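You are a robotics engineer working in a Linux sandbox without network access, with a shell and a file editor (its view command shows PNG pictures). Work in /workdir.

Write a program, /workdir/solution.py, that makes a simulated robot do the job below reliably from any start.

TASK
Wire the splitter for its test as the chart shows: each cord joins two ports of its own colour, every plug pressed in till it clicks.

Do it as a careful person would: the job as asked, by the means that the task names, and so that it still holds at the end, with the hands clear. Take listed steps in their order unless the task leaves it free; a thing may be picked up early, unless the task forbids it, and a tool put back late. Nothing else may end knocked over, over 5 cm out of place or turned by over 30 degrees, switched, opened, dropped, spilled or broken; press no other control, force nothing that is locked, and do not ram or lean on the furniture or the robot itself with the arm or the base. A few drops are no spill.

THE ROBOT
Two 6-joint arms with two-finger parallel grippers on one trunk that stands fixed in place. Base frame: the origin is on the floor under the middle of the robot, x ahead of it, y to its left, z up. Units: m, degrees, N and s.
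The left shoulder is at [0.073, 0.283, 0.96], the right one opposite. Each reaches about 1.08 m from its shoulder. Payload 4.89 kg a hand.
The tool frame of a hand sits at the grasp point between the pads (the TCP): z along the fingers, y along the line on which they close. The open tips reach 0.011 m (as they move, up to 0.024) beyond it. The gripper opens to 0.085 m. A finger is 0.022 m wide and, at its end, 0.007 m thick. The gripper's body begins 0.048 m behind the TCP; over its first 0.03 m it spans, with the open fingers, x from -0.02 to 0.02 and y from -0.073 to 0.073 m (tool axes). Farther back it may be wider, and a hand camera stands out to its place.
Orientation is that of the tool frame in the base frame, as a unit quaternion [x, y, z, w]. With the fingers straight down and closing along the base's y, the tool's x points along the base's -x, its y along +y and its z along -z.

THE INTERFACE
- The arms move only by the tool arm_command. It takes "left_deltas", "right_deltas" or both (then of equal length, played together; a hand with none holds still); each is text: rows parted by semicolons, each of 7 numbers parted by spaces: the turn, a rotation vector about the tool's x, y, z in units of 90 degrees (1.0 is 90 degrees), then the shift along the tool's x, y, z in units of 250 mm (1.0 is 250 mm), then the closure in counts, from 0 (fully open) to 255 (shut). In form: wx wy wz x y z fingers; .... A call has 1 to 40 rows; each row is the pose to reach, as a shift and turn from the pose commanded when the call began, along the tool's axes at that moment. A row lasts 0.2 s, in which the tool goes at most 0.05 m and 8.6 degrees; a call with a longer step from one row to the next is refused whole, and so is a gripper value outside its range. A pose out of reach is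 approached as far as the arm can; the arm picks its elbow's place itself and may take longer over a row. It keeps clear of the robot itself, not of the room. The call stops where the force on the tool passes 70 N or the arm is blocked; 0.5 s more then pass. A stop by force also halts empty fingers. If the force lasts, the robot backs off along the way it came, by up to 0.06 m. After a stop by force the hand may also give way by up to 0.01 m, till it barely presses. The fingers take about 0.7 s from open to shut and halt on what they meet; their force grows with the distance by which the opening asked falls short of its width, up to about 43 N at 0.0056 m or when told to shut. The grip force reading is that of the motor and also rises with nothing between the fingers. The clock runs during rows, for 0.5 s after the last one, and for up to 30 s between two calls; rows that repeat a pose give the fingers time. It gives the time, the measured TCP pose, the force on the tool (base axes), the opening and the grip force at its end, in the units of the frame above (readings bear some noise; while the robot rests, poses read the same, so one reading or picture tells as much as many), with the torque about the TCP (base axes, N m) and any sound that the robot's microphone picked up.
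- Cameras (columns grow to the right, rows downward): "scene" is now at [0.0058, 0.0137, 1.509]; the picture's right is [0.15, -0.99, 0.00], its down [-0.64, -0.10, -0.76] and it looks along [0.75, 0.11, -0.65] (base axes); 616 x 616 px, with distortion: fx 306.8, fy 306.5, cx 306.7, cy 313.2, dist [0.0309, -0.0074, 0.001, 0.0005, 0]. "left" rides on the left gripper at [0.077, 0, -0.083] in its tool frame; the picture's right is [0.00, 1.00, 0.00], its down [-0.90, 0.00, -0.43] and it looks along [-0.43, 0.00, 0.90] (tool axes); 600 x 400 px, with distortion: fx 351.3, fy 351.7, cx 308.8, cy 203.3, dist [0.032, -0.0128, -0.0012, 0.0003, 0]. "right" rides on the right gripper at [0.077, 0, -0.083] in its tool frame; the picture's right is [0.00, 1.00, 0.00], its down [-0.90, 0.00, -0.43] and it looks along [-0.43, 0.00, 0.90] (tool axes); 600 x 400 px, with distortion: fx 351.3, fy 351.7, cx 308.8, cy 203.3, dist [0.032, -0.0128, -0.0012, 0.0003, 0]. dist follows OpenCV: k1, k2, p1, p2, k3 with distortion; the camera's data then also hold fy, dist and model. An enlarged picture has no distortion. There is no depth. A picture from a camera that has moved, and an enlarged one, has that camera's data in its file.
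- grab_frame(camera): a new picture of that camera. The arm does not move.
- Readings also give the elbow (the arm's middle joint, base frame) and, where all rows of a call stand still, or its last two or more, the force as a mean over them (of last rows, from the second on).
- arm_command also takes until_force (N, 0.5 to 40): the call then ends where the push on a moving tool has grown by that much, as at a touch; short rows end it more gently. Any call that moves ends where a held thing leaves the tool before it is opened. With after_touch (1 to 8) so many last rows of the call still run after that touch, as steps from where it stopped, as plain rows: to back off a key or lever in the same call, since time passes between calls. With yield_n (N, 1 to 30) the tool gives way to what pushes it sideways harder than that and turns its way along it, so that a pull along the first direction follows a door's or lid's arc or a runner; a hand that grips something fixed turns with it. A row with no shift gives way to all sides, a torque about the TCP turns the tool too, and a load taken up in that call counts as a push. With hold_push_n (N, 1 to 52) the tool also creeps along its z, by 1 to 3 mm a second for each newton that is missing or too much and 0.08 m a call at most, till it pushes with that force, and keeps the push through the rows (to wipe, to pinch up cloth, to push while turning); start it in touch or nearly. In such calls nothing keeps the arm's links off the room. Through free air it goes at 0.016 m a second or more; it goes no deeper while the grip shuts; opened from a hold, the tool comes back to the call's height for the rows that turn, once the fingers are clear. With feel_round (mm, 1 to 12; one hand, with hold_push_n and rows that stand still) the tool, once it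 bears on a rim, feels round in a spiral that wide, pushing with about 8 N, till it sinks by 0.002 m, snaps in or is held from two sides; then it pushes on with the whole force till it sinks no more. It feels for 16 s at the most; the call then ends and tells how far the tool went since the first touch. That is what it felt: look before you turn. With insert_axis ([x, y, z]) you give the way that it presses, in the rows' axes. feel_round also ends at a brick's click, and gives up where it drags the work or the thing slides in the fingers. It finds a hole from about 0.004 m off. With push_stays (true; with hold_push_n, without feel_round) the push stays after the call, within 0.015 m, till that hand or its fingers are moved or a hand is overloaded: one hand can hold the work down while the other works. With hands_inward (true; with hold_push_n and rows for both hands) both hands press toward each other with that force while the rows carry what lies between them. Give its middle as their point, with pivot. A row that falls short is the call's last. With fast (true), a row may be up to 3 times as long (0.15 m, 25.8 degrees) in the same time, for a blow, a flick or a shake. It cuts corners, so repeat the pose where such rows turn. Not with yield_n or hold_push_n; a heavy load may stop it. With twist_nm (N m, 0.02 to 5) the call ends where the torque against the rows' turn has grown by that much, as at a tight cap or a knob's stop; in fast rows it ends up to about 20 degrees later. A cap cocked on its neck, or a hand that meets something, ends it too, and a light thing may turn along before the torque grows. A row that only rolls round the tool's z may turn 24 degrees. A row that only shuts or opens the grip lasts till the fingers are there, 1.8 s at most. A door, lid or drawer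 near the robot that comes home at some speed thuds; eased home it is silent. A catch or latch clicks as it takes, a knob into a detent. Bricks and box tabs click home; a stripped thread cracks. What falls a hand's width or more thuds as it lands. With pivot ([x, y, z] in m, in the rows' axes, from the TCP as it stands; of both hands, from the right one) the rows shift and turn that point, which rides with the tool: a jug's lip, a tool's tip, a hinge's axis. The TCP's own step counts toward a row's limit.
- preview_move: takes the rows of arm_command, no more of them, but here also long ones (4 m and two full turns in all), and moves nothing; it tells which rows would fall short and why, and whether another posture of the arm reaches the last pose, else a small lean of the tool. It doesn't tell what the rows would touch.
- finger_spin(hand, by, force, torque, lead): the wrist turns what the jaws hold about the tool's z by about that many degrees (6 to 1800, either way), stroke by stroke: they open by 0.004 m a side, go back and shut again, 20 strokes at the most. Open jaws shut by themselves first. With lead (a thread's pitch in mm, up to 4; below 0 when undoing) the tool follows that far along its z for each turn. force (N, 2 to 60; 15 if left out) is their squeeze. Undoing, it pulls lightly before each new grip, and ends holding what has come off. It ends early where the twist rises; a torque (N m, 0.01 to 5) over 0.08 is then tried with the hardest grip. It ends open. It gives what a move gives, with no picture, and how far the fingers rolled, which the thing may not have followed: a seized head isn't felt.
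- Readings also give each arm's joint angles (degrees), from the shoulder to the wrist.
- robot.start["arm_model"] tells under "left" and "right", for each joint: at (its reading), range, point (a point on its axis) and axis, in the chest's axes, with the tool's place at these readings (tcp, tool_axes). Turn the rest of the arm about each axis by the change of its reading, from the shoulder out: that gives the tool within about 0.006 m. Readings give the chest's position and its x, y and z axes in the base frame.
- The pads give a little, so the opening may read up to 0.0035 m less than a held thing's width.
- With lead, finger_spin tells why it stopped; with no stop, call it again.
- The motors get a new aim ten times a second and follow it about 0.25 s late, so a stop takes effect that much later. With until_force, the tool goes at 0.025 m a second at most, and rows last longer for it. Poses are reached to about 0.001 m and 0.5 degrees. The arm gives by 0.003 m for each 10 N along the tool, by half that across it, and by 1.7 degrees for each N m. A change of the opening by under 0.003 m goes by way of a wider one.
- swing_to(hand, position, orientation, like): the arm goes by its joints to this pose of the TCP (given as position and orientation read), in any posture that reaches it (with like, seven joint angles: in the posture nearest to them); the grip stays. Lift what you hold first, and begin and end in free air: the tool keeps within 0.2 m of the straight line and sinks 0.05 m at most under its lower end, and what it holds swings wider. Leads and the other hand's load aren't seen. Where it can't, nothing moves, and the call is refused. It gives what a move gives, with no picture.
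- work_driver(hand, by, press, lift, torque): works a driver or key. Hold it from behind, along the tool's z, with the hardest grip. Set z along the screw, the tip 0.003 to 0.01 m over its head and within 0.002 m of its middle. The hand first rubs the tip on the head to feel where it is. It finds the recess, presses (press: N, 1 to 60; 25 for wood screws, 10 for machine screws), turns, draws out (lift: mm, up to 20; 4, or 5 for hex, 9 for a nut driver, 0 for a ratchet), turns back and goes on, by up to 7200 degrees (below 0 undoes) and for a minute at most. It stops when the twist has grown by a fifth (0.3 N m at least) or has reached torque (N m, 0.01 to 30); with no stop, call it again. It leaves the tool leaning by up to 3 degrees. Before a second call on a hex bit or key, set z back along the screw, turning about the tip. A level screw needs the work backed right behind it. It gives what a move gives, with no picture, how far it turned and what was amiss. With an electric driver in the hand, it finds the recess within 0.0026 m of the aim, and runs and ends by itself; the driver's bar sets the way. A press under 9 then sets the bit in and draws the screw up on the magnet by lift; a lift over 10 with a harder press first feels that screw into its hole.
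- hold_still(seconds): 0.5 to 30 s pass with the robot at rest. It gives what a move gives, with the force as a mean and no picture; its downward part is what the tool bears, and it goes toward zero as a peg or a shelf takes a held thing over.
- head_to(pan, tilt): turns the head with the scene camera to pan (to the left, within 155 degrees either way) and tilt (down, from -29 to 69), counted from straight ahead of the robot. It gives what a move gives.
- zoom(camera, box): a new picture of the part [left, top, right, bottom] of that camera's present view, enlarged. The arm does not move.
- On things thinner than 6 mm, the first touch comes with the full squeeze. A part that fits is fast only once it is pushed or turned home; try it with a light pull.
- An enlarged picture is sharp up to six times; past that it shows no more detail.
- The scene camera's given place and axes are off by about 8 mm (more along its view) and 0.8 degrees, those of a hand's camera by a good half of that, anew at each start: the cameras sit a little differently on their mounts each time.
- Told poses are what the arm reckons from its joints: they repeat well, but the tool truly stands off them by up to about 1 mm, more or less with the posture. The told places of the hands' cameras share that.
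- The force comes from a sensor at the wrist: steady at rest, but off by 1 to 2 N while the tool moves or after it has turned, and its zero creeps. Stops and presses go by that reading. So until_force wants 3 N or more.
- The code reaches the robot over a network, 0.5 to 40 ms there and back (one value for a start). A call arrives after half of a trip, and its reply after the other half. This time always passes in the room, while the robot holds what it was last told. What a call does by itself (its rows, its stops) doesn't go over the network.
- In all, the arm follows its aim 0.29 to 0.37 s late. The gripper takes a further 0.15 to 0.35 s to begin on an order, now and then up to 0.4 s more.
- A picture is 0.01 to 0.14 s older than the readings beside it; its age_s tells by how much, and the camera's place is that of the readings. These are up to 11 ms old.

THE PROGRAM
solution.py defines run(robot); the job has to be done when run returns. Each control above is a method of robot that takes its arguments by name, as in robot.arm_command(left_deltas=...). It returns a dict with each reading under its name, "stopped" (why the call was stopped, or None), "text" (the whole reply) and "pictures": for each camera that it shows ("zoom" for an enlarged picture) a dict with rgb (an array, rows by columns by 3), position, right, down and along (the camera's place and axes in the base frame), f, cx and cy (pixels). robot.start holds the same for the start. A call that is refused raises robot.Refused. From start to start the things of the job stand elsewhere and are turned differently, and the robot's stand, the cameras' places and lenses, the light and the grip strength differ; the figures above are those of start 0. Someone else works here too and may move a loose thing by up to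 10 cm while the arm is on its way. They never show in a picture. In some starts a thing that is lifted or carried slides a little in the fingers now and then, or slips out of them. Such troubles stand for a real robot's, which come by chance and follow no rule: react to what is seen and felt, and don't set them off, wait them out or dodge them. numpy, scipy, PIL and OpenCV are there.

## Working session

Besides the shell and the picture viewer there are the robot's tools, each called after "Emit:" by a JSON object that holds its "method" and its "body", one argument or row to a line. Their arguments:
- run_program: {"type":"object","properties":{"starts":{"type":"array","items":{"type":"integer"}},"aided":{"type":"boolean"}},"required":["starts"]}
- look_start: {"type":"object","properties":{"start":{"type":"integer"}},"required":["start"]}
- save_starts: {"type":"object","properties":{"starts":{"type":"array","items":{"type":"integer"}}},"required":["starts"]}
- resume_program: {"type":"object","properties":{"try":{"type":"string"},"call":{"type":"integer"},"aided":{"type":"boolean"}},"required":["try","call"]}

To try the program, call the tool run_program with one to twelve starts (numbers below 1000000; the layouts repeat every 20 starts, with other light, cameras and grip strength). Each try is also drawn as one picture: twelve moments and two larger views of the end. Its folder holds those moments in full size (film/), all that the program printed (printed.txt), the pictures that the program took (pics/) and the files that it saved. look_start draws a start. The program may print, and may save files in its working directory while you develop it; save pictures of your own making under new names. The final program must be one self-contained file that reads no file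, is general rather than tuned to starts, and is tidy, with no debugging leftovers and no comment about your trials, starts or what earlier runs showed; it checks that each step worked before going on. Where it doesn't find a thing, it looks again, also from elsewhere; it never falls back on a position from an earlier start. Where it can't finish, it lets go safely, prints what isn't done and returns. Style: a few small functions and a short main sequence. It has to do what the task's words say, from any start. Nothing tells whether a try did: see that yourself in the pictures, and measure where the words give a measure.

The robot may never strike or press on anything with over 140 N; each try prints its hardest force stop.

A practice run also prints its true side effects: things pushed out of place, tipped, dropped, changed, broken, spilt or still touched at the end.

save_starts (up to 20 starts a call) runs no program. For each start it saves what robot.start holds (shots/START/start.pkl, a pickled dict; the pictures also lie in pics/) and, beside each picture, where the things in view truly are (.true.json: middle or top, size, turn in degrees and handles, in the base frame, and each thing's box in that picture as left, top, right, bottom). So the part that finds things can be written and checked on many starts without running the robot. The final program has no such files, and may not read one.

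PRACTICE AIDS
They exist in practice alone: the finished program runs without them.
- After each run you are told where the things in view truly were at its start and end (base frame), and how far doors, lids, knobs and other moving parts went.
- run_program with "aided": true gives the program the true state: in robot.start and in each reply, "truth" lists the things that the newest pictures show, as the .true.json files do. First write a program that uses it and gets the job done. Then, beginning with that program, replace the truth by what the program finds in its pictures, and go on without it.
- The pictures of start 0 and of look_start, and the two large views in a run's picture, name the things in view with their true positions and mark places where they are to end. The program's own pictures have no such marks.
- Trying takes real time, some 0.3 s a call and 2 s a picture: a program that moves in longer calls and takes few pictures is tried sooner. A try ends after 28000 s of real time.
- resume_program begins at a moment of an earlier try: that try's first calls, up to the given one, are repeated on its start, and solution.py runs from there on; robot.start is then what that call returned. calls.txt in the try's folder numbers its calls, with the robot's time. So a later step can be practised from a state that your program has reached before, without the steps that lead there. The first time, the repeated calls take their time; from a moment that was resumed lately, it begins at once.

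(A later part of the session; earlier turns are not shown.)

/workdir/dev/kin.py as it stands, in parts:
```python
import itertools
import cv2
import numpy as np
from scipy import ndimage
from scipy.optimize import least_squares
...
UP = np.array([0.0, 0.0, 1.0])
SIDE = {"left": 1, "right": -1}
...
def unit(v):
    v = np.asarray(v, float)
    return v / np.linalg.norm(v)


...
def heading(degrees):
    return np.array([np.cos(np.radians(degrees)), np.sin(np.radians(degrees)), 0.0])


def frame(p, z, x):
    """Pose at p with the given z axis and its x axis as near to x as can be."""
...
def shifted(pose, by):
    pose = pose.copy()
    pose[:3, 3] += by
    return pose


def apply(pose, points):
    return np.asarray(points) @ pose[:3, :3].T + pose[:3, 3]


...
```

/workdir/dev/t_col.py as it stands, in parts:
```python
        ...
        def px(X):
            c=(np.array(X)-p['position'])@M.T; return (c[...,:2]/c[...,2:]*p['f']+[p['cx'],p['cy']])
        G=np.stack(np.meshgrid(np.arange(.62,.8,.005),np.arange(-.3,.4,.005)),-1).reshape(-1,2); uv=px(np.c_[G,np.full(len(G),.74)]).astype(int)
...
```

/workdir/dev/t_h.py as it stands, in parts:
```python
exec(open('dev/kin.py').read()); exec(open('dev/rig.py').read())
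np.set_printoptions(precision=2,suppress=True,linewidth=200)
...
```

View /tmp/m.png

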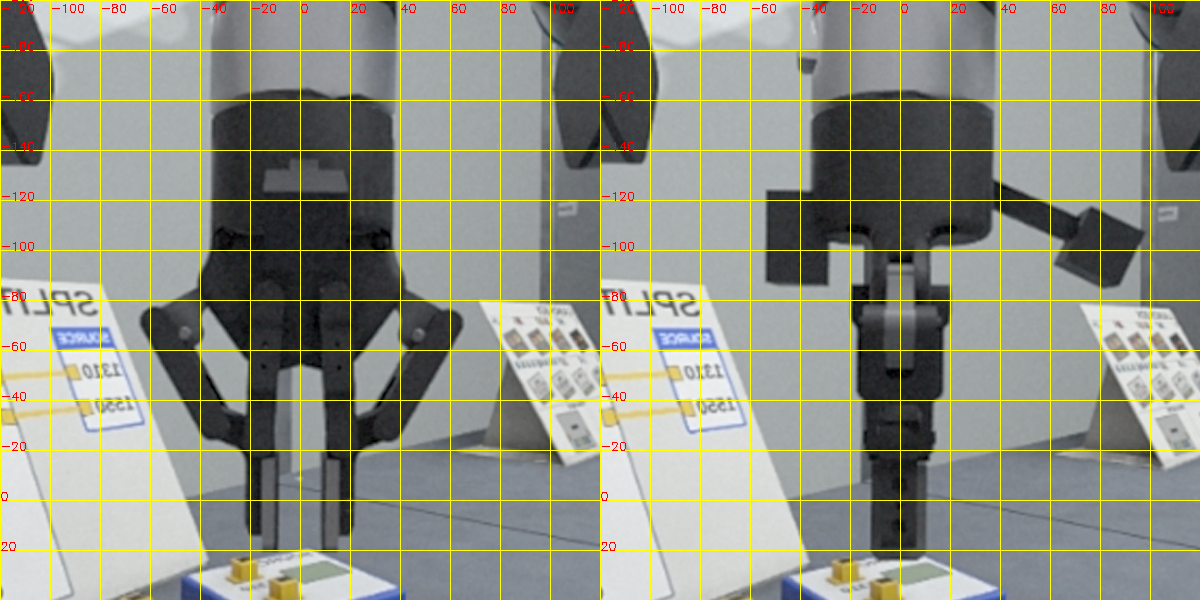

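```bash
cd /workdir
cat > dev/see.py <<'E'
TABLE_Z, MOUTH_Z = 0.740, 0.802
MOUTH = np.array([0.0087, 0.0104])
HUES = {"yellow": (46, 14), "green": (130, 40), "blue": (226, 35), "orange": (19, 15), "brown": (21, 15)}


class View:
    """A picture, white-balanced, with its camera's pose corrected by the camera's mounting error."""

    def __init__(self, picture, mount=np.eye(4), grey=np.full(3, 100.0)):
        self.told = frame(picture["position"], picture["along"], np.asarray(picture["right"]))
        self.pose = self.told @ mount
        self.eye = self.pose[:3, 3]
        self.focal = np.array([picture["f"], picture.get("fy", picture["f"])])
        self.centre = np.array([picture["cx"], picture["cy"]])
        self.dist = picture.get("dist", np.zeros(5))
        self.rgb = (picture["rgb"] / grey).astype(np.float32)
        self.tints = {}

    def pixels(self, points):
        local = (np.asarray(points) - self.eye) @ self.pose[:3, :3]
        xy = np.clip(local[..., :2] / np.maximum(local[..., 2:], 1e-3), -1.5, 1.5)
        x, y = xy[..., :1], xy[..., 1:]
        k1, k2, p1, p2, k3 = self.dist
        r2 = x * x + y * y
        xy = xy * (1 + r2 * (k1 + r2 * (k2 + r2 * k3))) + 2 * xy * (p1 * y + p2 * x) + r2 * np.array([p2, p1])
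        return xy * self.focal + self.centre

    def sample(self, image, points, outside=0.0):
        uv = self.pixels(points)
        flat = uv.reshape(-1, 2).T[::-1]
        if image.ndim == 3:
            return np.stack([self.sample(image[..., c], points, outside) for c in range(3)], -1)
        return ndimage.map_coordinates(image, flat, order=1, cval=outside).reshape(uv.shape[:-1])

    def shows(self, points, border=0):
        uv = self.pixels(points)
        return ((uv >= border) & (uv < np.array(self.rgb.shape[1::-1]) - border)).all(-1)

    def tint(self, colour=None):
        """How much (0 to 1) each pixel has this colour, or any colour."""
        if colour not in self.tints:
            hue, saturation, value = cv2.split(cv2.cvtColor(cv2.GaussianBlur(self.rgb, (0, 0), 0.7), cv2.COLOR_RGB2HSV))
            tint = np.clip((saturation * value / (value + 0.15) - 0.17) / 0.33, 0, 1)
            if colour:
                middle, width = HUES[colour]
                tint *= np.clip((width - np.abs((hue - middle + 180) % 360 - 180)) / 4 + 0.5, 0, 1)
            self.tints[colour] = tint
        return self.tints[colour]


def grid(pose, x_range, y_range, step):
    x, y = np.meshgrid(np.arange(x_range[0], x_range[1] + step / 2, step),
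                       np.arange(y_range[0], y_range[1] + step / 2, step), indexing="ij")
    return apply(pose, np.stack([x, y, 0 * x], -1))


def level(x, y, z, yaw=0.0):
    return frame([x, y, z], UP, heading(yaw))


def table_grey(picture):
    view = View(picture, grey=np.ones(3))
    points = grid(level(0, 0, TABLE_Z), (0.62, 0.82), (-0.5, 0.5), 0.005)
    return np.median(view.sample(view.rgb, points[view.shows(points, 2)]), 0)


def box_mean(image, size, step):
    return cv2.blur(image, tuple(int(round(s / step / 2)) * 2 + 1 for s in size[::-1]))


def mouth_contrast(value, step):
    """How much darker a mouth-sized patch is than its rim."""
    inner, outer = MOUTH - 0.0015, MOUTH + 0.002
    inside = box_mean(value, inner, step)
    rim = (box_mean(value, outer, step) * outer.prod() - inside * inner.prod()) / (outer.prod() - inner.prod())
    return 1 - (inside + 0.1) / (rim + 0.1)


def spot_ports(view):
    """Rough (colour, point) of the open ports in a picture: dark mouths in colour on a white panel."""
    step = 0.0007
    points = grid(level(0, view.eye[1], MOUTH_Z), (0.72, 1.06), (-0.36, 0.36), step)
    rgb = view.sample(view.rgb, points)
    contrast = mouth_contrast(rgb.max(2), step)
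    white = box_mean((rgb.min(2) > 1.45).astype(np.float32), (0.04, 0.04), step)
    tints = {c: box_mean(view.sample(view.tint(c), points), (0.018, 0.018), step) for c in HUES if c != "brown"}
    peaks = (contrast == ndimage.maximum_filter(contrast, 25)) & (contrast > 0.3) & (white > 0.25)
    found = []
    for i, j in np.argwhere(peaks & view.shows(points, 15)):
        colour = max(tints, key=lambda c: tints[c][i, j])
        if tints[colour][i, j] > 0.25:
            near = np.s_[max(i - 14, 0):i + 15, max(j - 14, 0):j + 15]
            red = rgb[near][view.sample(view.tint(colour), points[near]) > 0.8][:, 0]
            if colour == "orange" and np.percentile(red, 80) < 0.7 * np.percentile(rgb[near].min(2), 98):
                colour = "brown"
            found.append((colour, points[i, j]))
    return found


def find_mouth(view, port, reach=0.006):
    """The middle of a port's mouth near the expected pose, on that pose's level; None if it isn't clear."""
    step, half = 0.0002, reach + 0.008
    points = grid(port, (-half, half), (-half, half), step)
    value = view.sample(view.rgb.max(2), points)
    contrast = mouth_contrast(value, step)
    edge = int(0.008 / step)
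    i, j = np.add(np.unravel_index(contrast[edge:-edge, edge:-edge].argmax(), contrast[edge:-edge, edge:-edge].shape), edge)
    if contrast[i, j] < 0.12 or not view.shows(points[i - 35:i + 36:70, j - 35:j + 36:70]).all():
        return None
    middle = []
    for axis, profile in enumerate((np.median(value[i - 38:i + 39, j - 15:j + 16], 1),
                                    np.median(value[i - 12:i + 13, j - 38:j + 39], 0))):
        sides = []
        for outward in (profile[38::-1], profile[38:]):
            rim = int(MOUTH[axis] / 2 / step)
            dark, top = np.median(outward[:rim - 5]), rim - 5 + outward[rim - 5:rim + 7].argmax()
            bar = dark + 0.4 * (outward[top] - dark)
            k = top - np.argmax(outward[top::-1] < bar)
            sides.append(step * (k + (bar - outward[k]) / max(outward[k + 1] - outward[k], 1e-6)))
        if abs(sum(sides) - MOUTH[axis]) > 0.0012:
            return None
        middle.append((sides[1] - sides[0]) / 2)
    return points[i, j] + port[:3, :2] @ middle


def small_motion(six):
    pose = np.eye(4)
    pose[:3, :3] = Rotation.from_rotvec(six[3:]).as_matrix()
    pose[:3, 3] = six[:3]
    return pose


def adjust(sightings, places):
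    """Bundle adjustment of both cameras' mounts and the ports' places from (hand, view, port name, point)."""
    names = list(places)
    hand = np.array([list(SIDE).index(s[0]) for s in sightings])
    port = np.array([names.index(s[2]) for s in sightings])
    told = np.array([s[1].told for s in sightings])
    seen = np.array([apply(np.linalg.inv(s[1].pose), s[3]) for s in sightings])
    first = np.array([places[n][:2] for n in names]).ravel()

    def errors(v):
        mounts = np.array([small_motion(v[:6]), small_motion(v[6:12])])
        points = np.c_[(first + v[13:]).reshape(-1, 2), np.full(len(names), MOUTH_Z + v[12]), np.ones(len(names))]
        local = np.einsum("nij,nj->ni", np.linalg.inv(told @ mounts[hand]), points[port])
        misses = local[:, :2] - seen[:, :2] * local[:, 2:3] / seen[:, 2:]
        spread = np.r_[np.tile([0.004] * 3 + [0.008] * 3, 2), 0.001, np.full(len(first), 0.02)]
        return np.r_[misses.ravel() / 0.0003, v / spread]

    fit = least_squares(errors, np.zeros(13 + len(first)), x_scale=0.001, loss="soft_l1", f_scale=2.0)
    v = fit.x
    mounts = {h: small_motion(v[6 * k:6 * k + 6]) for k, h in enumerate(SIDE)}
    places = {n: np.r_[xy, MOUTH_Z + v[12]] for n, xy in zip(names, (first + v[13:]).reshape(-1, 2))}
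    return mounts, places, 0.0003 * np.sqrt(np.mean(fit.fun[:2 * len(sightings)] ** 2))
E
cat > dev/load.py <<'E'
import pickle,glob,sys,time
np.set_printoptions(precision=4,suppress=True,linewidth=200)
def load(f):
    p,st=pickle.load(open(f[:-3]+'pkl','rb'))[:2]
    if 'rgb' not in p: p['rgb']=cv2.imread(f[:-3]+'png')[...,::-1]
    return p,st
E
cat > dev/t_port.py <<'E'
for m in 'kin see load'.split(): exec(open(f'dev/{m}.py').read())
for d in sorted(glob.glob('runs/008*')):
    for h in SIDE:
        grey=table_grey(load(glob.glob(f'{d}/*survey_{h}.png')[0])[0])
        t=time.time(); v=View(load(glob.glob(f'{d}/*scan_{h}.png')[0])[0],grey=grey); F=spot_ports(v)
        print(d[-7:],h,grey,len(F),' '.join(f'{c[:2]}{p[0]*1e3:.0f},{p[1]*1e3:.0f}' for c,p in sorted(F,key=lambda f:-f[1][1])),round(time.time()-t,1))
d='runs/009_start0'; V=[]
for f in sorted(glob.glob(d+'/*cal*.png')):
    p=load(f)[0]; V.append((f.split('_')[-1][:-4],p))
places={}
for h,p in V:
    for c,x in spot_ports(View(p,grey=np.array([80,83,88.]))):
        if all(np.linalg.norm(x-q)>.02 for q in places.values()): places[c+str(len(places))]=x
mounts={h:np.eye(4) for h in SIDE}
for reach in (0.012,0.003):
    S=[]
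    for h,p in V:
        v=View(p,mounts[h])
        for n,x in places.items():
            m=find_mouth(v,level(*x),reach)
            if m is not None: S.append((h,v,n,m))
    mounts,places,e=adjust(S,places)
    print(len(S),e*1e3,[(m[:3,3]*1e3,Rotation.from_matrix(m[:3,:3]).as_rotvec(degrees=True)) for m in mounts.values()])
for n,x in places.items(): print(n,x)
pickle.dump((mounts,places),open('dev/cal0.pkl','wb'))
v=View(V[0][1],mounts['left']); w=View(V[7][1],mounts['right']); o=[]
for z in (0.79,0.74):
  for u in (v,w):
    P=grid(level(0,0,z),(0.8,1.0),(-0.15,0.35),0.0005); im=np.clip(u.sample(u.rgb,P)*120,0,255).astype(np.uint8)[...,::-1].copy()
    for k in range(0,1000,40): cv2.line(im,(k,0),(k,400),(0,255,255),1); cv2.line(im,(0,k),(1000,k),(0,255,255),1); cv2.putText(im,str(k//2-150),(k,12),0,.4,(0,0,255)); cv2.putText(im,str(800+k//2),(0,k),0,.4,(0,0,255))
    o.append(im)
cv2.imwrite('/tmp/m.png',np.vstack(o[:3]))
E
python3 dev/t_port.py
```

```text
start15 left [71.8439 79.     81.0179] 22 ye884,290 ye933,290 ye913,203 ye864,202 bl913,124 gr865,123 br1006,102 br1020,99 gr1053,95 br855,89 br865,77 or914,77 br1015,66 br1018,42 br1012,27 br1026,22 gr874,-0 bl934,-14 gr885,-16 br876,-44 or936,-60 br888,-62 0.8
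start15 right [48.2032 51.8827 53.2141] 10 gr1052,94 br1020,81 br1015,46 bl934,-2 gr887,-5 gr876,-20 or947,-35 or937,-48 br889,-51 br885,-63 0.8
start17 left [81.3128 85.7705 86.9394] 17 ye852,191 ye899,182 bl837,155 bl875,148 ye911,101 ye864,100 gr854,36 bl912,23 gr864,22 br855,-7 or913,-22 br865,-23 br892,-40 br853,-41 br872,-41 br1008,-46 br1027,-127 0.7
start17 right [89.0677 87.5248 86.6127] 9 gr871,20 bl917,20 br870,-25 or917,-25 br861,-38 bl917,-99 gr869,-101 or918,-144 br871,-146 0.7
start18 left [96.0628 96.5294 92.3994] 12 ye874,234 ye922,234 ye857,147 ye904,146 gr855,70 bl903,68 br845,38 or901,23 br871,3 bl938,-61 gr891,-63 or941,-107 0.8
start18 right [89.7515 90.321  87.2662] 14 bl904,72 br855,27 or903,26 br845,10 bl941,-59 gr893,-61 gr888,-74 br1028,-83 br1034,-99 br1020,-101 br883,-104 or943,-106 br895,-107 br884,-119 0.7
_start2 left [108.8228 108.0054 104.3164] 9 ye930,181 ye882,174 ye871,93 ye919,93 gr871,14 bl920,14 br861,-15 br871,-32 or920,-32 0.7
_start2 right [89.8801 86.4185 81.8974] 13 gr872,21 bl920,21 gr862,4 br873,-25 or921,-25 br868,-39 or888,-79 bl934,-100 gr885,-105 br878,-146 or938,-146 br1035,-148 br890,-152 0.7
_start4 left [119.2767 133.5566 153.9351] 2 ye899,76 ye852,73 0.7
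_start4 right [ 94.4263 100.9689 113.1642] 14 ye871,4 ye920,4 gr872,-75 bl920,-75 gr868,-87 br871,-122 or920,-122 gr916,-198 bl965,-199 br1021,-227 br903,-235 br915,-245 or964,-246 br903,-249 0.7
_start6 left [ 87.0643  93.783  102.9902] 9 ye871,86 ye919,79 bl910,47 ye875,-0 ye923,-0 gr875,-78 bl924,-78 br1027,-137 br1043,-151 0.7
_start6 right [91.9438 95.0368 98.0543] 20 bl868,21 bl883,21 bl894,21 ye873,5 ye922,5 bl922,-74 gr873,-75 gr868,-86 br873,-121 or922,-121 br862,-131 br1027,-171 br1041,-171 or918,-175 gr901,-200 bl950,-210 br892,-246 br880,-250 br1033,-250 or941,-255 0.7
84 1.5825139450369488 [(array([-3.6654, -1.5585,  5.3391]), array([ 0.2021,  0.2153, -0.2226])), (array([-0.0484, -7.1605, -9.4426]), array([-1.0737,  0.0296,  0.2321]))]
104 0.2908817758749623 [(array([-4.1627, -1.579 ,  4.2922]), array([ 0.2423,  0.3378, -0.2269])), (array([-0.5704, -4.0132, -8.2115]), array([-0.2613,  0.118 ,  0.4668]))]
brown0 [0.8693 0.0751 0.802 ]
green1 [0.8684 0.008  0.802 ]
green2 [0.8693 0.121  0.802 ]
yellow3 [0.8693 0.1989 0.802 ]
brown4 [0.8674 0.058  0.802 ]
yellow5 [0.8719 0.2819 0.802 ]
orange6 [0.9172 0.0751 0.802 ]
blue7 [0.9172 0.121  0.802 ]
yellow8 [0.9172 0.1989 0.802 ]
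yellow9 [0.9184 0.2939 0.802 ]
blue10 [ 0.9215 -0.0127  0.802 ]
brown11 [1.0252 0.1445 0.802 ]
brown12 [1.013  0.0989 0.802 ]
brown13 [1.0297 0.1054 0.802 ]
brown14 [0.8852 0.0679 0.802 ]
brown15 [1.0161 0.0615 0.802 ]
brown16 [ 0.8626 -0.0095  0.802 ]
green17 [0.8487 0.1341 0.802 ]
green18 [ 0.8737 -0.0089  0.802 ]
orange19 [ 0.9178 -0.0584  0.802 ]
brown20 [0.9916 0.0899 0.802 ]
brown21 [0.9987 0.1472 0.802 ]
brown22 [0.9986 0.0739 0.802 ]
brown23 [1.0007 0.134  0.802 ]
blue24 [0.8874 0.217  0.802 ]
brown25 [1.0399 0.1299 0.802 ]
brown26 [ 0.87   -0.0546  0.802 ]
green27 [1.0629 0.0412 0.802 ]
brown28 [1.0143 0.0309 0.802 ]
brown29 [0.9681 0.0403 0.802 ]
brown30 [0.9888 0.0244 0.802 ]
```

View /tmp/m.png

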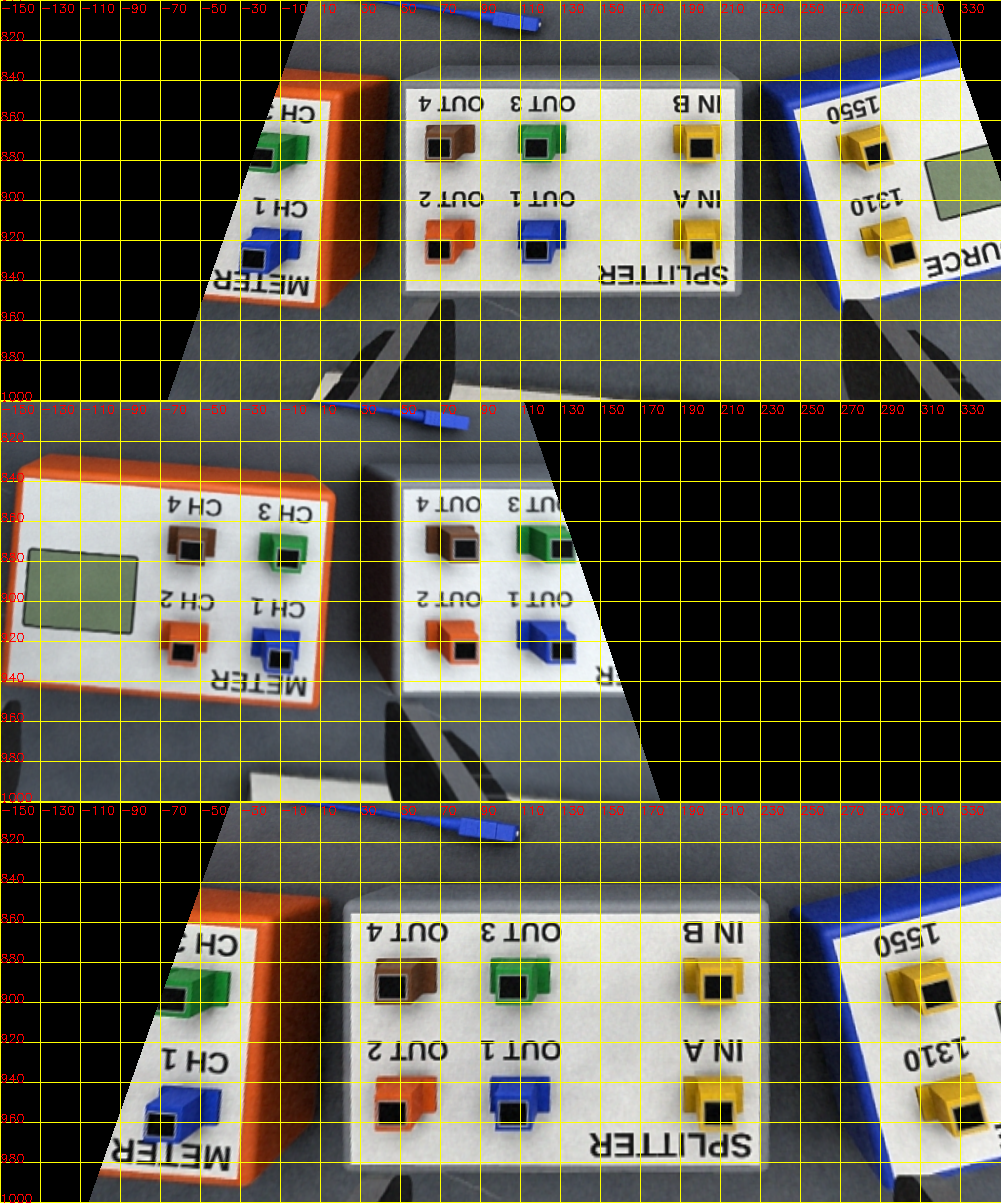

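```bash
cd /workdir; python3 - <<'E'
s=open('dev/see.py').read()
a=s.index('def spot_ports'); b=s.index('def find_mouth')
s=s[:a]+'''def port_maps(views, points, step):
    """For each colour, how much each point looks like a dark mouth in that colour on a white panel."""
    maps = {colour: np.zeros(points.shape[:2]) for colour in HUES}
    for view in views:
        rgb = view.sample(view.rgb, points)
        white = box_mean((rgb.min(2) > 1.3).astype(np.float32), (0.04, 0.04), step)
        mouths = np.clip(mouth_contrast(rgb.max(2), step) / 0.5, 0, 1) * np.clip(white / 0.3, 0, 1)
        for colour in HUES:
            tint = box_mean(view.sample(view.tint(colour), points), (0.018, 0.018), step)
            maps[colour] = np.maximum(maps[colour], mouths * np.clip(tint / 0.4, 0, 1))
    return {c: ndimage.gaussian_filter(ndimage.maximum_filter(m, 7), 2) for c, m in maps.items()}


def spot_boxes(views):
    """Rough poses of the boxes whose pattern of open ports shows in the pictures."""
    step = 0.001
    points = grid(level(0, 0, MOUTH_Z), (0.70, 1.08), (-0.62, 0.62), step)
    maps = port_maps(views, points, step)
    boxes = {}
    for box in BOX_SIZE:
        own = [port for port in PORTS.values() if port.box == box]
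        best = 0.45
        for yaw in range(-36, 37, 2):
            offsets = apply(level(0, 0, 0, yaw), [[p.x, p.y, 0] for p in own])[:, :2] / step
            scores = np.array([np.roll(maps[p.colour], -np.round(o).astype(int), (0, 1))[::2, ::2]
                               for p, o in zip(own, offsets)])
            scores = (scores.mean(0) + scores.min(0)) / 2
            if scores.max() > best:
                best = scores.max()
                boxes[box] = level(*points[::2, ::2].reshape(-1, 3)[scores.argmax()], yaw)
        if box not in boxes:
            break
        for colour in maps:
            maps[colour][beside_box(box, boxes[box], points) < 0] = 0
    return boxes


def beside_box(box, pose, points):
    """Distance of points from a box's outline, seen from above; negative inside."""
    over = np.abs(apply(np.linalg.inv(pose), points)[..., :2]) - np.array(BOX_SIZE[box]) / 2
    return np.linalg.norm(np.maximum(over, 0), axis=-1) + np.minimum(over.max(-1), 0)


def port_pose(boxes, name):
    port = PORTS[name]
    return boxes[port.box] @ level(port.x, port.y, 0)


'''+s[b:]
a=s.index('def adjust')
s=s[:a]+'''def adjust(views, boxes, reach):
    """Fits both cameras' mounts and the boxes' poses to the mouths seen in (hand, view) pairs."""
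    sightings = [(hand, view, name, find_mouth(view, port_pose(boxes, name), reach))
                 for hand, view in views for name in PORTS if view.shows(port_pose(boxes, name)[:3, 3])]
    sightings = [s for s in sightings if s[3] is not None]
    told = np.array([view.told for _, view, _, _ in sightings])
    seen = np.array([apply(np.linalg.inv(view.pose), point) for _, view, _, point in sightings])
    spread = np.r_[np.tile([0.004] * 3 + [0.008] * 3, 2), np.tile([0.02, 0.02, 0.1], len(boxes)), 0.001]

    def unpack(v):
        mounts = {hand: small_motion(v[6 * k:6 * k + 6]) for k, hand in enumerate(SIDE)}
        moves = v[12:-1].reshape(-1, 3)
        return mounts, {box: boxes[box] @ small_motion([x, y, v[-1], 0, 0, yaw]) for box, (x, y, yaw) in zip(boxes, moves)}

    def errors(v):
        mounts, moved = unpack(v)
        places = {name: port_pose(moved, name)[:, 3] for name in PORTS}
        cameras = told @ np.array([mounts[s[0]] for s in sightings])
        local = np.einsum("nij,nj->ni", np.linalg.inv(cameras), [places[s[2]] for s in sightings])
        return np.r_[(local[:, :2] - seen[:, :2] * local[:, 2:3] / seen[:, 2:]).ravel() / 0.0003, v / spread]

    fit = least_squares(errors, 0 * spread, x_scale=spread, loss="cauchy", f_scale=reach / 0.0015)
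    good = np.hypot(*fit.fun[:2 * len(sightings)].reshape(-1, 2).T) < 3
    print('adjust', len(good), good.sum(), np.median(np.abs(fit.fun[:2 * len(sightings)])) * 0.3, np.round(fit.x[:12] * 1e3, 1), fit.x[-1])  # DEBUG
    return *unpack(fit.x), [(s[0], PORTS[s[2]].box) for s, ok in zip(sightings, good) if ok]


def block(wide, narrow, front, rear):
    return np.array(list(itertools.product((-narrow / 2, narrow / 2), (-wide / 2, wide / 2), (front, rear))))


def cone(*rings):
    return np.array([radius * heading(a) + s * UP for s, radius in rings for a in range(0, 360, 30)])


PLUG_PARTS = [block(0.0090, 0.0074, 0, 0.009), block(WIDE, NARROW, 0.009, 0.027), cone((0.027, 0.0031), (0.045, 0.0019))]
CORD_STUB = cone((0.043, 0.003), (0.06, 0.003))


def likeness(view, colour, noses, axes):
    """How well (up to 1) plugs with these nose points and rearward axes match the picture."""
    rays = noses - view.eye
    rays /= np.linalg.norm(rays, axis=-1, keepdims=True)
    across = np.cross(axes, rays)
    sine = np.maximum(np.linalg.norm(across, axis=-1, keepdims=True), 0.3)
    across, overhang = across / sine, 4.5 * np.sqrt(1 - np.minimum(sine, 1) ** 2) / sine

    def tint(along, aside, lead=0):
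        points = [noses + (axes * (s + lead) + across * t) / 1000 for s in along for t in aside]
        return view.sample(view.tint(colour), np.array(points)).mean(0)

    nose, body, boot = tint((2, 6), (-2.5, 2.5)), tint((10, 15, 20, 25), (-3, 3)), tint((31, 36, 41, 46), (0,))
    ahead = tint((-2.5, -5), (-2.5, 2.5), -overhang[..., :1])
    flanks = tint((3, 13, 23), (-9, 9)) + tint((33, 38, 43), (-5, 5), overhang[..., :1])
    return (nose + body) * 0.4 + boot * 0.2 - 0.3 * ahead - 0.35 * flanks


def brightness(view, colour, plug):
    """Red of a plug's body over the grey around it: it tells orange from brown."""
    patch = grid(level(*apply(plug, [0, 0, 0.015])), (-0.025, 0.025), (-0.025, 0.025), 0.002)
    grey = view.sample(view.rgb, patch)[view.shows(patch) & (view.sample(view.tint(), patch) < 0.1)]
    body = grid(frame(plug[:3, 3], UP, plug[:3, 2]), (0.003, 0.025), (-0.002, 0.002), 0.001) + 0.004 * UP
    return np.percentile(view.sample(view.rgb[..., 0], body), 70) / np.percentile(grey[:, 0], 65)


def spot_plugs(view, colour, points, yaw_step=6):
    """(likeness, pose) of the plugs of this colour that lie level with their middle near the points."""
    offsets = np.array([[0, 0, 0]] + [0.0025 * heading(a) for a in range(0, 360, 60)])
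    points = points[view.sample(view.tint(colour), points) > 0.6]
    points = points[view.sample(view.tint(colour), points + offsets[:, None]).mean(0) > 0.7]
    if not len(points):
        return []
    axes = np.array([heading(a) for a in range(0, 360, yaw_step)])
    noses = points[:, None] - 0.014 * axes
    scores = likeness(view, colour, noses, np.broadcast_to(axes, noses.shape))
    found = []
    while scores.max() > 0.5:
        i, j = np.unravel_index(scores.argmax(), scores.shape)
        plug = frame(noses[i, j], axes[j], np.cross(UP, axes[j]))
        if colour not in ("orange", "brown") or (brightness(view, colour, plug) > 1.75) == (colour == "orange"):
            found.append((scores[i, j], plug))
        local = apply(np.linalg.inv(plug), points)
        scores[(np.abs(local[:, 0]) < 0.007) & (np.abs(local[:, 2] - 0.018) < 0.024)] = 0
    return found


def outline(view, plug, covers):
    """Points of the plug's silhouette (in the plug's frame) with their outward normals in the picture."""
    solids = [apply(plug, part) for part in PLUG_PARTS + [CORD_STUB]] + covers
    flat = [view.pixels(solid).astype(np.float32) for solid in solids]
    hulls = [cv2.convexHull(f, returnPoints=False)[:, 0] for f in flat]
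    points, normals = [], []
    for k, part in enumerate(PLUG_PARTS):
        for a, b in zip(hulls[k], np.roll(hulls[k], -1)):
            count = int(np.linalg.norm(part[a] - part[b]) / 0.0012)
            normal = unit((flat[k][b] - flat[k][a])[::-1] * [1, -1] + 1e-9)
            for t in (np.arange(count) + 0.5) / max(count, 1):
                at = tuple(map(float, flat[k][a] + t * (flat[k][b] - flat[k][a])))
                if all(cv2.pointPolygonTest(f[h], at, True) < -2 for n, (f, h) in enumerate(zip(flat, hulls)) if n != k):
                    points.append(part[a] + t * (part[b] - part[a]))
                    normals.append(normal)
    return np.reshape(points, (-1, 3)), np.reshape(normals, (-1, 2))


def edges(view, colour, plug, covers, reach):
    """Silhouette points, their normals, the colour edges found near them (pixels) and metres per pixel."""
    points, normals = outline(view, plug, covers)
    scale = np.linalg.norm(plug[:3, 3] - view.eye) / view.focal[0]
    shifts = np.linspace(-reach, reach, 41)
    spots = view.pixels(apply(plug, points))[:, None] + normals[:, None] * shifts[:, None] / scale
    half = normals[:, None] * max(0.0004 / scale, 1.5)
    inside, outside = (ndimage.map_coordinates(view.tint(colour), np.moveaxis(spots + d, -1, 0)[::-1], order=1, mode="nearest")
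                       for d in (-half, half))
    drop = np.maximum(inside - outside, 0)
    best = (drop * np.exp(-0.5 * (shifts / reach) ** 2)).argmax(1)
    weight = drop ** 2 * (np.abs(shifts - shifts[best, None]) < 2.5 * np.linalg.norm(half[:1]) * scale) + 1e-9
    found = (spots * weight[..., None]).sum(1) / weight.sum(1)[:, None]
    clear = drop.max(1, initial=0) > 0.35
    return points[clear], normals[clear], found[clear], scale, len(points)


def fit_plug(views, colour, guess, spread, covers=(), doubts=None):
    """Pose of a plug from its silhouettes, and the share of the silhouette that agrees.

    spread: how far off the guess may be (m along, degrees about its axes); doubts: how far off each view may be (m).
    """
    middle = level(0, 0, 0.016)
    doubts = doubts or [0.0003] * len(views)
    spread = np.r_[spread[:3], np.radians(spread[3:]), np.repeat(doubts, 3)]
    v = 0 * spread

    def placed(v, k=None):
        pose = guess @ middle @ small_motion(v[:6]) @ np.linalg.inv(middle)
        return pose if k is None else shifted(pose, v[6 + 3 * k:9 + 3 * k])

    def misses(v):
        return np.concatenate([((view.pixels(apply(placed(v, k), points)) - found) * normals).sum(1) * scale
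                               for k, (view, (points, normals, found, scale, _)) in enumerate(zip(views, seen))])

    for reach in (0.004, 0.003, 0.002, 0.0012, 0.0008):
        seen = [edges(view, colour, placed(v, k), list(covers), reach) for k, view in enumerate(views)]
        for _ in range(3):
            miss = misses(v)
            slopes = np.array([misses(v + d) - miss for d in np.diag(spread * 0.01)]).T * 100
            weights = 1 / (0.0005 ** 2 * (1 + (miss / (0.3 * reach)) ** 2) ** 2)
            normal = (slopes.T * weights) @ slopes + np.eye(len(v))
            v = v - spread * np.linalg.solve(normal, (slopes.T * weights) @ miss + v / spread)
    return placed(v), (np.abs(misses(v)) < 0.0005).sum() / max(sum(s[4] for s in seen), 20)
'''
s=s.replace('''HUES =''','''NARROW, WIDE = 0.0084, 0.0100
Port = namedtuple("Port", "box colour x y")
BOX_SIZE = {"splitter": (0.11, 0.17), "meter": (0.11, 0.166), "source": (0.11, 0.12)}
PORTS = {"IN A": Port("splitter", "yellow", 0.024, 0.064), "IN B": Port("splitter", "yellow", -0.024, 0.064),
         "OUT 1": Port("splitter", "blue", 0.024, -0.014), "OUT 2": Port("splitter", "orange", 0.024, -0.060),
         "OUT 3": Port("splitter", "green", -0.024, -0.014), "OUT 4": Port("splitter", "brown", -0.024, -0.060),
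         "CH 1": Port("meter", "blue", 0.024, 0.056), "CH 2": Port("meter", "orange", 0.024, 0.010),
         "CH 3": Port("meter", "green", -0.024, 0.056), "CH 4": Port("meter", "brown", -0.024, 0.010),
         "1310": Port("source", "yellow", 0.024, -0.026), "1550": Port("source", "yellow", -0.024, -0.026)}
HUES =''')
open('dev/see.py','w').write(s)
k=open('dev/kin.py').read().replace('import itertools\n','import itertools\nfrom collections import namedtuple\n\n')
open('dev/kin.py','w').write(k)
E
cat > dev/t_port.py <<'E'
for m in 'kin see load'.split(): exec(open(f'dev/{m}.py').read())
import json
def yaw(T): return np.degrees(np.arctan2(T[1,0],T[0,0]))
for d in sorted(glob.glob('runs/008*')):
    V=[]; S=[]
    for h in SIDE:
        p=load(glob.glob(f'{d}/*survey_{h}.png')[0])[0]; grey=table_grey(p); S.append(View(p,grey=grey))
        V.append(View(load(glob.glob(f'{d}/*scan_{h}.png')[0])[0],grey=grey))
    t=time.time(); B=spot_boxes(V)
    print(d[-7:],{b:(T[:2,3].round(3).tolist(),round(yaw(T))) for b,T in B.items()},round(time.time()-t,1))
    for v in S:
        t=time.time(); P=grid(level(0,0,0.745),(0.55,0.9),(-.55,.55),0.0015).reshape(-1,3)
        P=P[np.min([beside_box(b,T,P) for b,T in B.items()],0)>0.003]
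        print('   ',' '.join(f'{c[:2]}:{s:.2f}@{apply(T,[0,0,.0225])[0]*1e3:.0f},{apply(T,[0,0,.0225])[1]*1e3:.0f}'+(f'({brightness(v,c,T):.1f})' if c in ('orange','brown') else '') for c in HUES for s,T in spot_plugs(v,c,P)),round(time.time()-t,1))
d='runs/009_start0'; V=[]
for f in sorted(glob.glob(d+'/*cal*.png')):
    p=load(f)[0]; V.append((f.split('_')[-1][:-4],p))
boxes=spot_boxes([View(V[k][1],grey=np.array([80,83,88.])) for k in (0,7)])
mounts={h:np.eye(4) for h in SIDE}
for reach in (0.012,0.004,0.002):
    t=time.time(); mounts,boxes,ok=adjust([(h,View(p,mounts[h])) for h,p in V],boxes,reach); print(time.time()-t)
print({b:(T[:3,3].round(4).tolist(),round(yaw(T),1)) for b,T in boxes.items()})
pickle.dump((mounts,boxes),open('dev/cal0.pkl','wb'))
E
python3 dev/t_port.py
```

```text
start15 {'splitter': ([0.888, 0.138], 0), 'meter': ([0.912, -0.06], 2), 'source': ([0.908, 0.316], 0)} 2.7
    ye:0.99@635,174 ye:0.97@670,166 ye:0.94@747,246 ye:0.87@701,234 ye:0.75@703,290 ye:0.73@660,283 ye:0.68@701,320 ye:0.67@675,355 ye:0.62@687,258 ye:0.60@641,418 ye:0.60@606,400 ye:0.60@715,351 ye:0.59@709,336 ye:0.58@677,369 ye:0.56@733,272 ye:0.56@625,342 ye:0.56@676,195 ye:0.54@616,362 ye:0.51@727,283 ye:0.51@713,367 gr:1.00@669,73 gr:1.00@637,91 gr:0.54@571,-26 bl:0.98@772,89 bl:0.98@808,92 bl:0.53@808,64 bl:0.53@818,-113 bl:0.52@779,-98 bl:0.51@772,61 bl:0.50@757,110 or:0.99@623,26(3.2) or:0.99@656,9(2.9) or:0.61@867,-140(1.9) or:0.54@610,1(2.7) or:0.51@643,-16(2.3) br:0.98@771,174(1.4) br:0.98@807,178(1.5) br:0.65@893,-181(0.9) br:0.65@592,-40(1.3) br:0.59@619,-65(1.1) br:0.59@901,-167(0.9) br:0.52@885,-170(0.9) 2.8
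    gr:0.85@661,67 bl:1.00@771,99 bl:1.00@807,103 bl:0.51@783,125 bl:0.50@819,129 or:1.00@626,38(3.2) or:1.00@659,23(2.9) or:0.65@590,-116(1.8) or:0.53@647,-4(2.7) or:0.52@576,-157(2.0) or:0.50@614,11(2.7) or:0.50@622,-56(1.9) br:0.61@593,-39(1.7) 1.1
start17 {'splitter': ([0.89, 0.036], 2), 'meter': ([0.896, -0.156], 4), 'source': ([0.88, 0.212], -10)} 2.7
    ye:1.00@614,79 ye:0.99@649,69 ye:0.97@728,4 ye:0.95@764,1 ye:0.67@739,201 ye:0.63@773,201 ye:0.62@667,267 ye:0.59@764,30 ye:0.59@691,214 ye:0.58@732,159 ye:0.55@730,33 ye:0.55@764,41 ye:0.54@731,111 ye:0.53@655,97 ye:0.52@766,103 ye:0.52@652,230 ye:0.52@734,171 ye:0.51@730,44 ye:0.51@772,152 ye:0.50@701,258 gr:1.00@732,-69 gr:1.00@696,-75 bl:0.99@766,-72 bl:0.99@799,-84 bl:0.58@876,282 bl:0.56@753,-113 bl:0.52@787,-125 bl:0.50@760,-44 or:0.80@654,-80(2.7) or:0.59@616,-66(2.5) br:0.99@756,85(1.4) br:0.97@722,85(1.4) 1.7
    ye:0.98@734,6 ye:0.96@770,4 ye:0.91@656,67 ye:0.63@777,106 ye:0.60@738,91 ye:0.59@624,76 ye:0.56@770,33 ye:0.55@770,54 ye:0.53@734,34 gr:1.00@737,-69 gr:0.98@701,-73 bl:1.00@771,-71 bl:0.99@804,-81 bl:0.51@742,-262 bl:0.50@706,-240 or:0.98@659,-98(2.7) or:0.98@624,-95(2.6) or:0.61@611,-287(2.0) or:0.60@647,-288(2.0) or:0.58@869,-69(2.9) or:0.53@621,-123(2.4) or:0.53@656,-126(2.3) or:0.52@614,-245(1.8) or:0.50@649,-206(2.0) br:0.97@762,85(1.4) br:0.97@728,85(1.4) br:0.65@891,-63(1.1) br:0.55@650,-276(1.5) br:0.54@900,-243(0.7) 1.8
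start18 {'splitter': ([0.878, 0.084], -2), 'meter': ([0.918, -0.116], 2), 'source': ([0.898, 0.26], 0)} 2.5
    ye:0.97@622,219 ye:0.96@656,228 ye:0.93@717,68 ye:0.90@750,55 ye:0.67@785,242 ye:0.66@787,148 ye:0.64@811,201 ye:0.64@822,235 ye:0.64@751,155 ye:0.63@772,211 ye:0.62@610,412 ye:0.59@761,81 ye:0.58@728,96 ye:0.58@781,135 ye:0.56@616,247 ye:0.55@649,256 ye:0.53@735,112 ye:0.52@594,334 ye:0.52@598,322 ye:0.50@630,345 gr:0.99@691,-37 gr:0.97@656,-36 bl:0.99@811,-87 bl:0.98@778,-72 bl:0.54@890,328 bl:0.54@790,-126 bl:0.52@757,-116 bl:0.50@833,-76 or:0.98@636,57(2.7) or:0.96@672,63(2.6) or:0.68@645,-72(2.0) or:0.66@718,-104(1.9) or:0.61@686,13(1.9) or:0.58@709,-42(1.8) or:0.56@641,28(2.3) or:0.55@679,31(2.2) or:0.51@643,-2(1.9) br:0.96@802,129(1.5) br:0.95@766,127(1.4) br:0.57@719,-88(1.5) 2.1
    ye:0.99@753,59 ye:0.99@718,73 ye:0.58@768,99 ye:0.56@724,84 ye:0.51@765,88 gr:1.00@692,-34 gr:0.99@656,-32 bl:0.99@815,-82 bl:0.99@782,-67 or:1.00@637,54(2.5) or:1.00@673,61(2.5) or:0.63@887,-31(10.1) or:0.59@718,-123(2.0) or:0.58@662,-131(2.1) or:0.51@647,-74(1.8) br:0.80@804,115(1.5) br:0.60@686,16(1.1) br:0.59@767,102(1.3) br:0.54@706,-36(1.5) br:0.52@719,-82(1.3) br:0.51@721,-111(1.4) 1.4
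_start2 {'splitter': ([0.896, 0.032], 0), 'meter': ([0.914, -0.158], 6), 'source': ([0.902, 0.202], 8)} 2.4
    ye:0.98@649,146 ye:0.96@664,21 ye:0.96@699,12 ye:0.78@695,168 ye:0.73@680,168 ye:0.65@708,213 ye:0.64@743,207 ye:0.57@705,40 ye:0.55@598,299 ye:0.55@596,236 ye:0.54@670,49 ye:0.54@634,171 ye:0.52@664,192 ye:0.51@731,142 ye:0.51@691,120 gr:0.76@709,-101 bl:0.99@815,-135 bl:0.92@780,-128 bl:0.59@906,134 bl:0.50@834,-123 or:0.97@747,-6(2.5) or:0.96@783,-2(2.5) or:0.58@750,-35(2.1) or:0.57@786,-30(2.1) br:0.96@771,106(1.3) br:0.96@807,111(1.4) br:0.62@758,-113(1.7) br:0.60@797,-128(1.6) br:0.58@792,-86(1.7) 1.8
    ye:1.00@664,27 ye:0.99@700,21 ye:0.59@713,81 ye:0.57@673,67 ye:0.52@670,55 ye:0.51@703,33 gr:1.00@744,-140 gr:0.99@710,-113 bl:0.99@817,-125 bl:0.99@780,-120 bl:0.51@752,-320 bl:0.51@792,-321 or:0.98@783,7(2.3) or:0.97@747,4(2.3) or:0.63@902,-68(1.8) or:0.57@764,-158(2.0) or:0.57@800,-137(1.9) or:0.57@809,-198(1.8) or:0.57@750,-24(2.2) or:0.55@908,-248(2.1) or:0.53@797,-125(1.8) or:0.52@786,-21(2.1) br:0.90@807,118(1.4) br:0.85@771,114(1.3) br:0.51@792,-74(1.7) 1.7
_start4 {'splitter': ([0.894, -0.062], 0), 'meter': ([0.938, -0.256], -2), 'source': ([0.874, 0.1], 4)} 2.4
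    ye:1.00@652,-19 ye:0.99@619,-2 ye:0.99@732,52 ye:0.81@685,48 ye:0.77@668,133 ye:0.72@718,139 ye:0.66@675,32 ye:0.62@692,80 ye:0.61@668,162 ye:0.58@700,186 ye:0.57@686,158 ye:0.55@727,188 ye:0.55@662,244 ye:0.54@729,81 ye:0.54@709,111 ye:0.53@679,85 ye:0.53@699,247 ye:0.52@729,121 br:0.97@743,-56(1.3) br:0.96@775,-40(1.3) 0.8
    ye:1.00@623,3 ye:0.99@658,-14 ye:0.97@740,61 ye:0.84@691,63 ye:0.62@678,50 ye:0.59@702,83 ye:0.56@642,61 ye:0.53@737,90 ye:0.53@692,75 ye:0.52@632,30 ye:0.50@680,35 gr:1.00@683,-118 gr:0.98@652,-137 bl:0.97@781,-185 bl:0.95@819,-185 bl:0.55@774,-323 bl:0.53@767,-372 or:0.99@635,-242(2.6) or:0.98@667,-229(2.6) or:0.63@738,-410(1.9) or:0.61@704,-424(1.8) or:0.53@644,-269(2.3) or:0.52@709,-341(1.8) or:0.50@679,-258(2.2) br:0.97@751,-50(1.3) br:0.96@784,-34(1.3) br:0.55@690,-386(1.7) br:0.53@727,-376(1.6) 1.3
_start6 {'splitter': ([0.898, -0.062], -2), 'meter': ([0.912, -0.26], -12), 'source': ([0.898, 0.108], -6)} 1.8
    ye:1.00@676,-23 ye:1.00@643,-37 ye:0.99@715,-80 ye:0.96@749,-81 ye:0.66@601,160 ye:0.63@756,30 ye:0.61@758,113 ye:0.60@722,112 ye:0.59@760,85 ye:0.57@715,-51 ye:0.55@602,67 ye:0.55@751,-53 ye:0.52@582,105 ye:0.52@634,87 ye:0.51@664,4 ye:0.51@569,145 ye:0.51@760,-107 ye:0.51@720,36 ye:0.50@631,-10 bl:0.59@860,50 br:0.98@772,22(1.4) br:0.98@806,34(1.4) 0.7
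    ye:0.99@673,-17 ye:0.99@640,-32 ye:0.98@712,-74 ye:0.96@747,-77 ye:0.60@760,91 ye:0.60@718,76 ye:0.59@756,34 ye:0.59@611,40 ye:0.57@644,52 ye:0.56@749,-48 ye:0.53@628,-7 ye:0.53@719,31 ye:0.52@661,8 gr:0.99@710,-161 gr:0.99@747,-153 bl:0.98@817,-191 bl:0.98@784,-174 bl:0.52@713,-362 bl:0.52@741,-303 bl:0.52@768,-333 bl:0.51@763,-350 or:0.95@639,-203(2.7) or:0.94@675,-198(2.8) or:0.62@698,-398(1.9) or:0.57@661,-398(1.9) or:0.55@678,-227(2.4) or:0.54@642,-231(2.5) or:0.52@649,-311(2.1) or:0.51@656,-352(1.9) br:0.98@770,29(1.4) br:0.97@805,42(1.4) br:0.56@700,-385(1.4) 1.3
adjust 75 74 0.11710471456792548 [-4.3 -1.5  4.1  4.9  6.5 -4.5 -0.5 -3.7 -8.  -2.9  1.5  8. ] -8.898982553144058e-05
2.093705654144287
adjust 87 86 0.1067677677544397 [-4.3 -1.5  4.2  4.8  6.4 -4.2 -0.4 -3.8 -8.2 -3.4  1.3  7.2] -1.1453374927883973e-05
1.7512707710266113
adjust 85 85 0.10834845310046277 [-4.2 -1.6  4.3  4.7  6.1 -4.2 -0.4 -3.8 -8.3 -3.3  1.   7.7] -1.1145885362244467e-05
1.697885513305664
{'splitter': ([0.8933, 0.135, 0.8019], np.float64(-0.0)), 'meter': ([0.8932, -0.0665, 0.8019], np.float64(-4.5)), 'source': ([0.8886, 0.3132, 0.8019], np.float64(14.4))}
```

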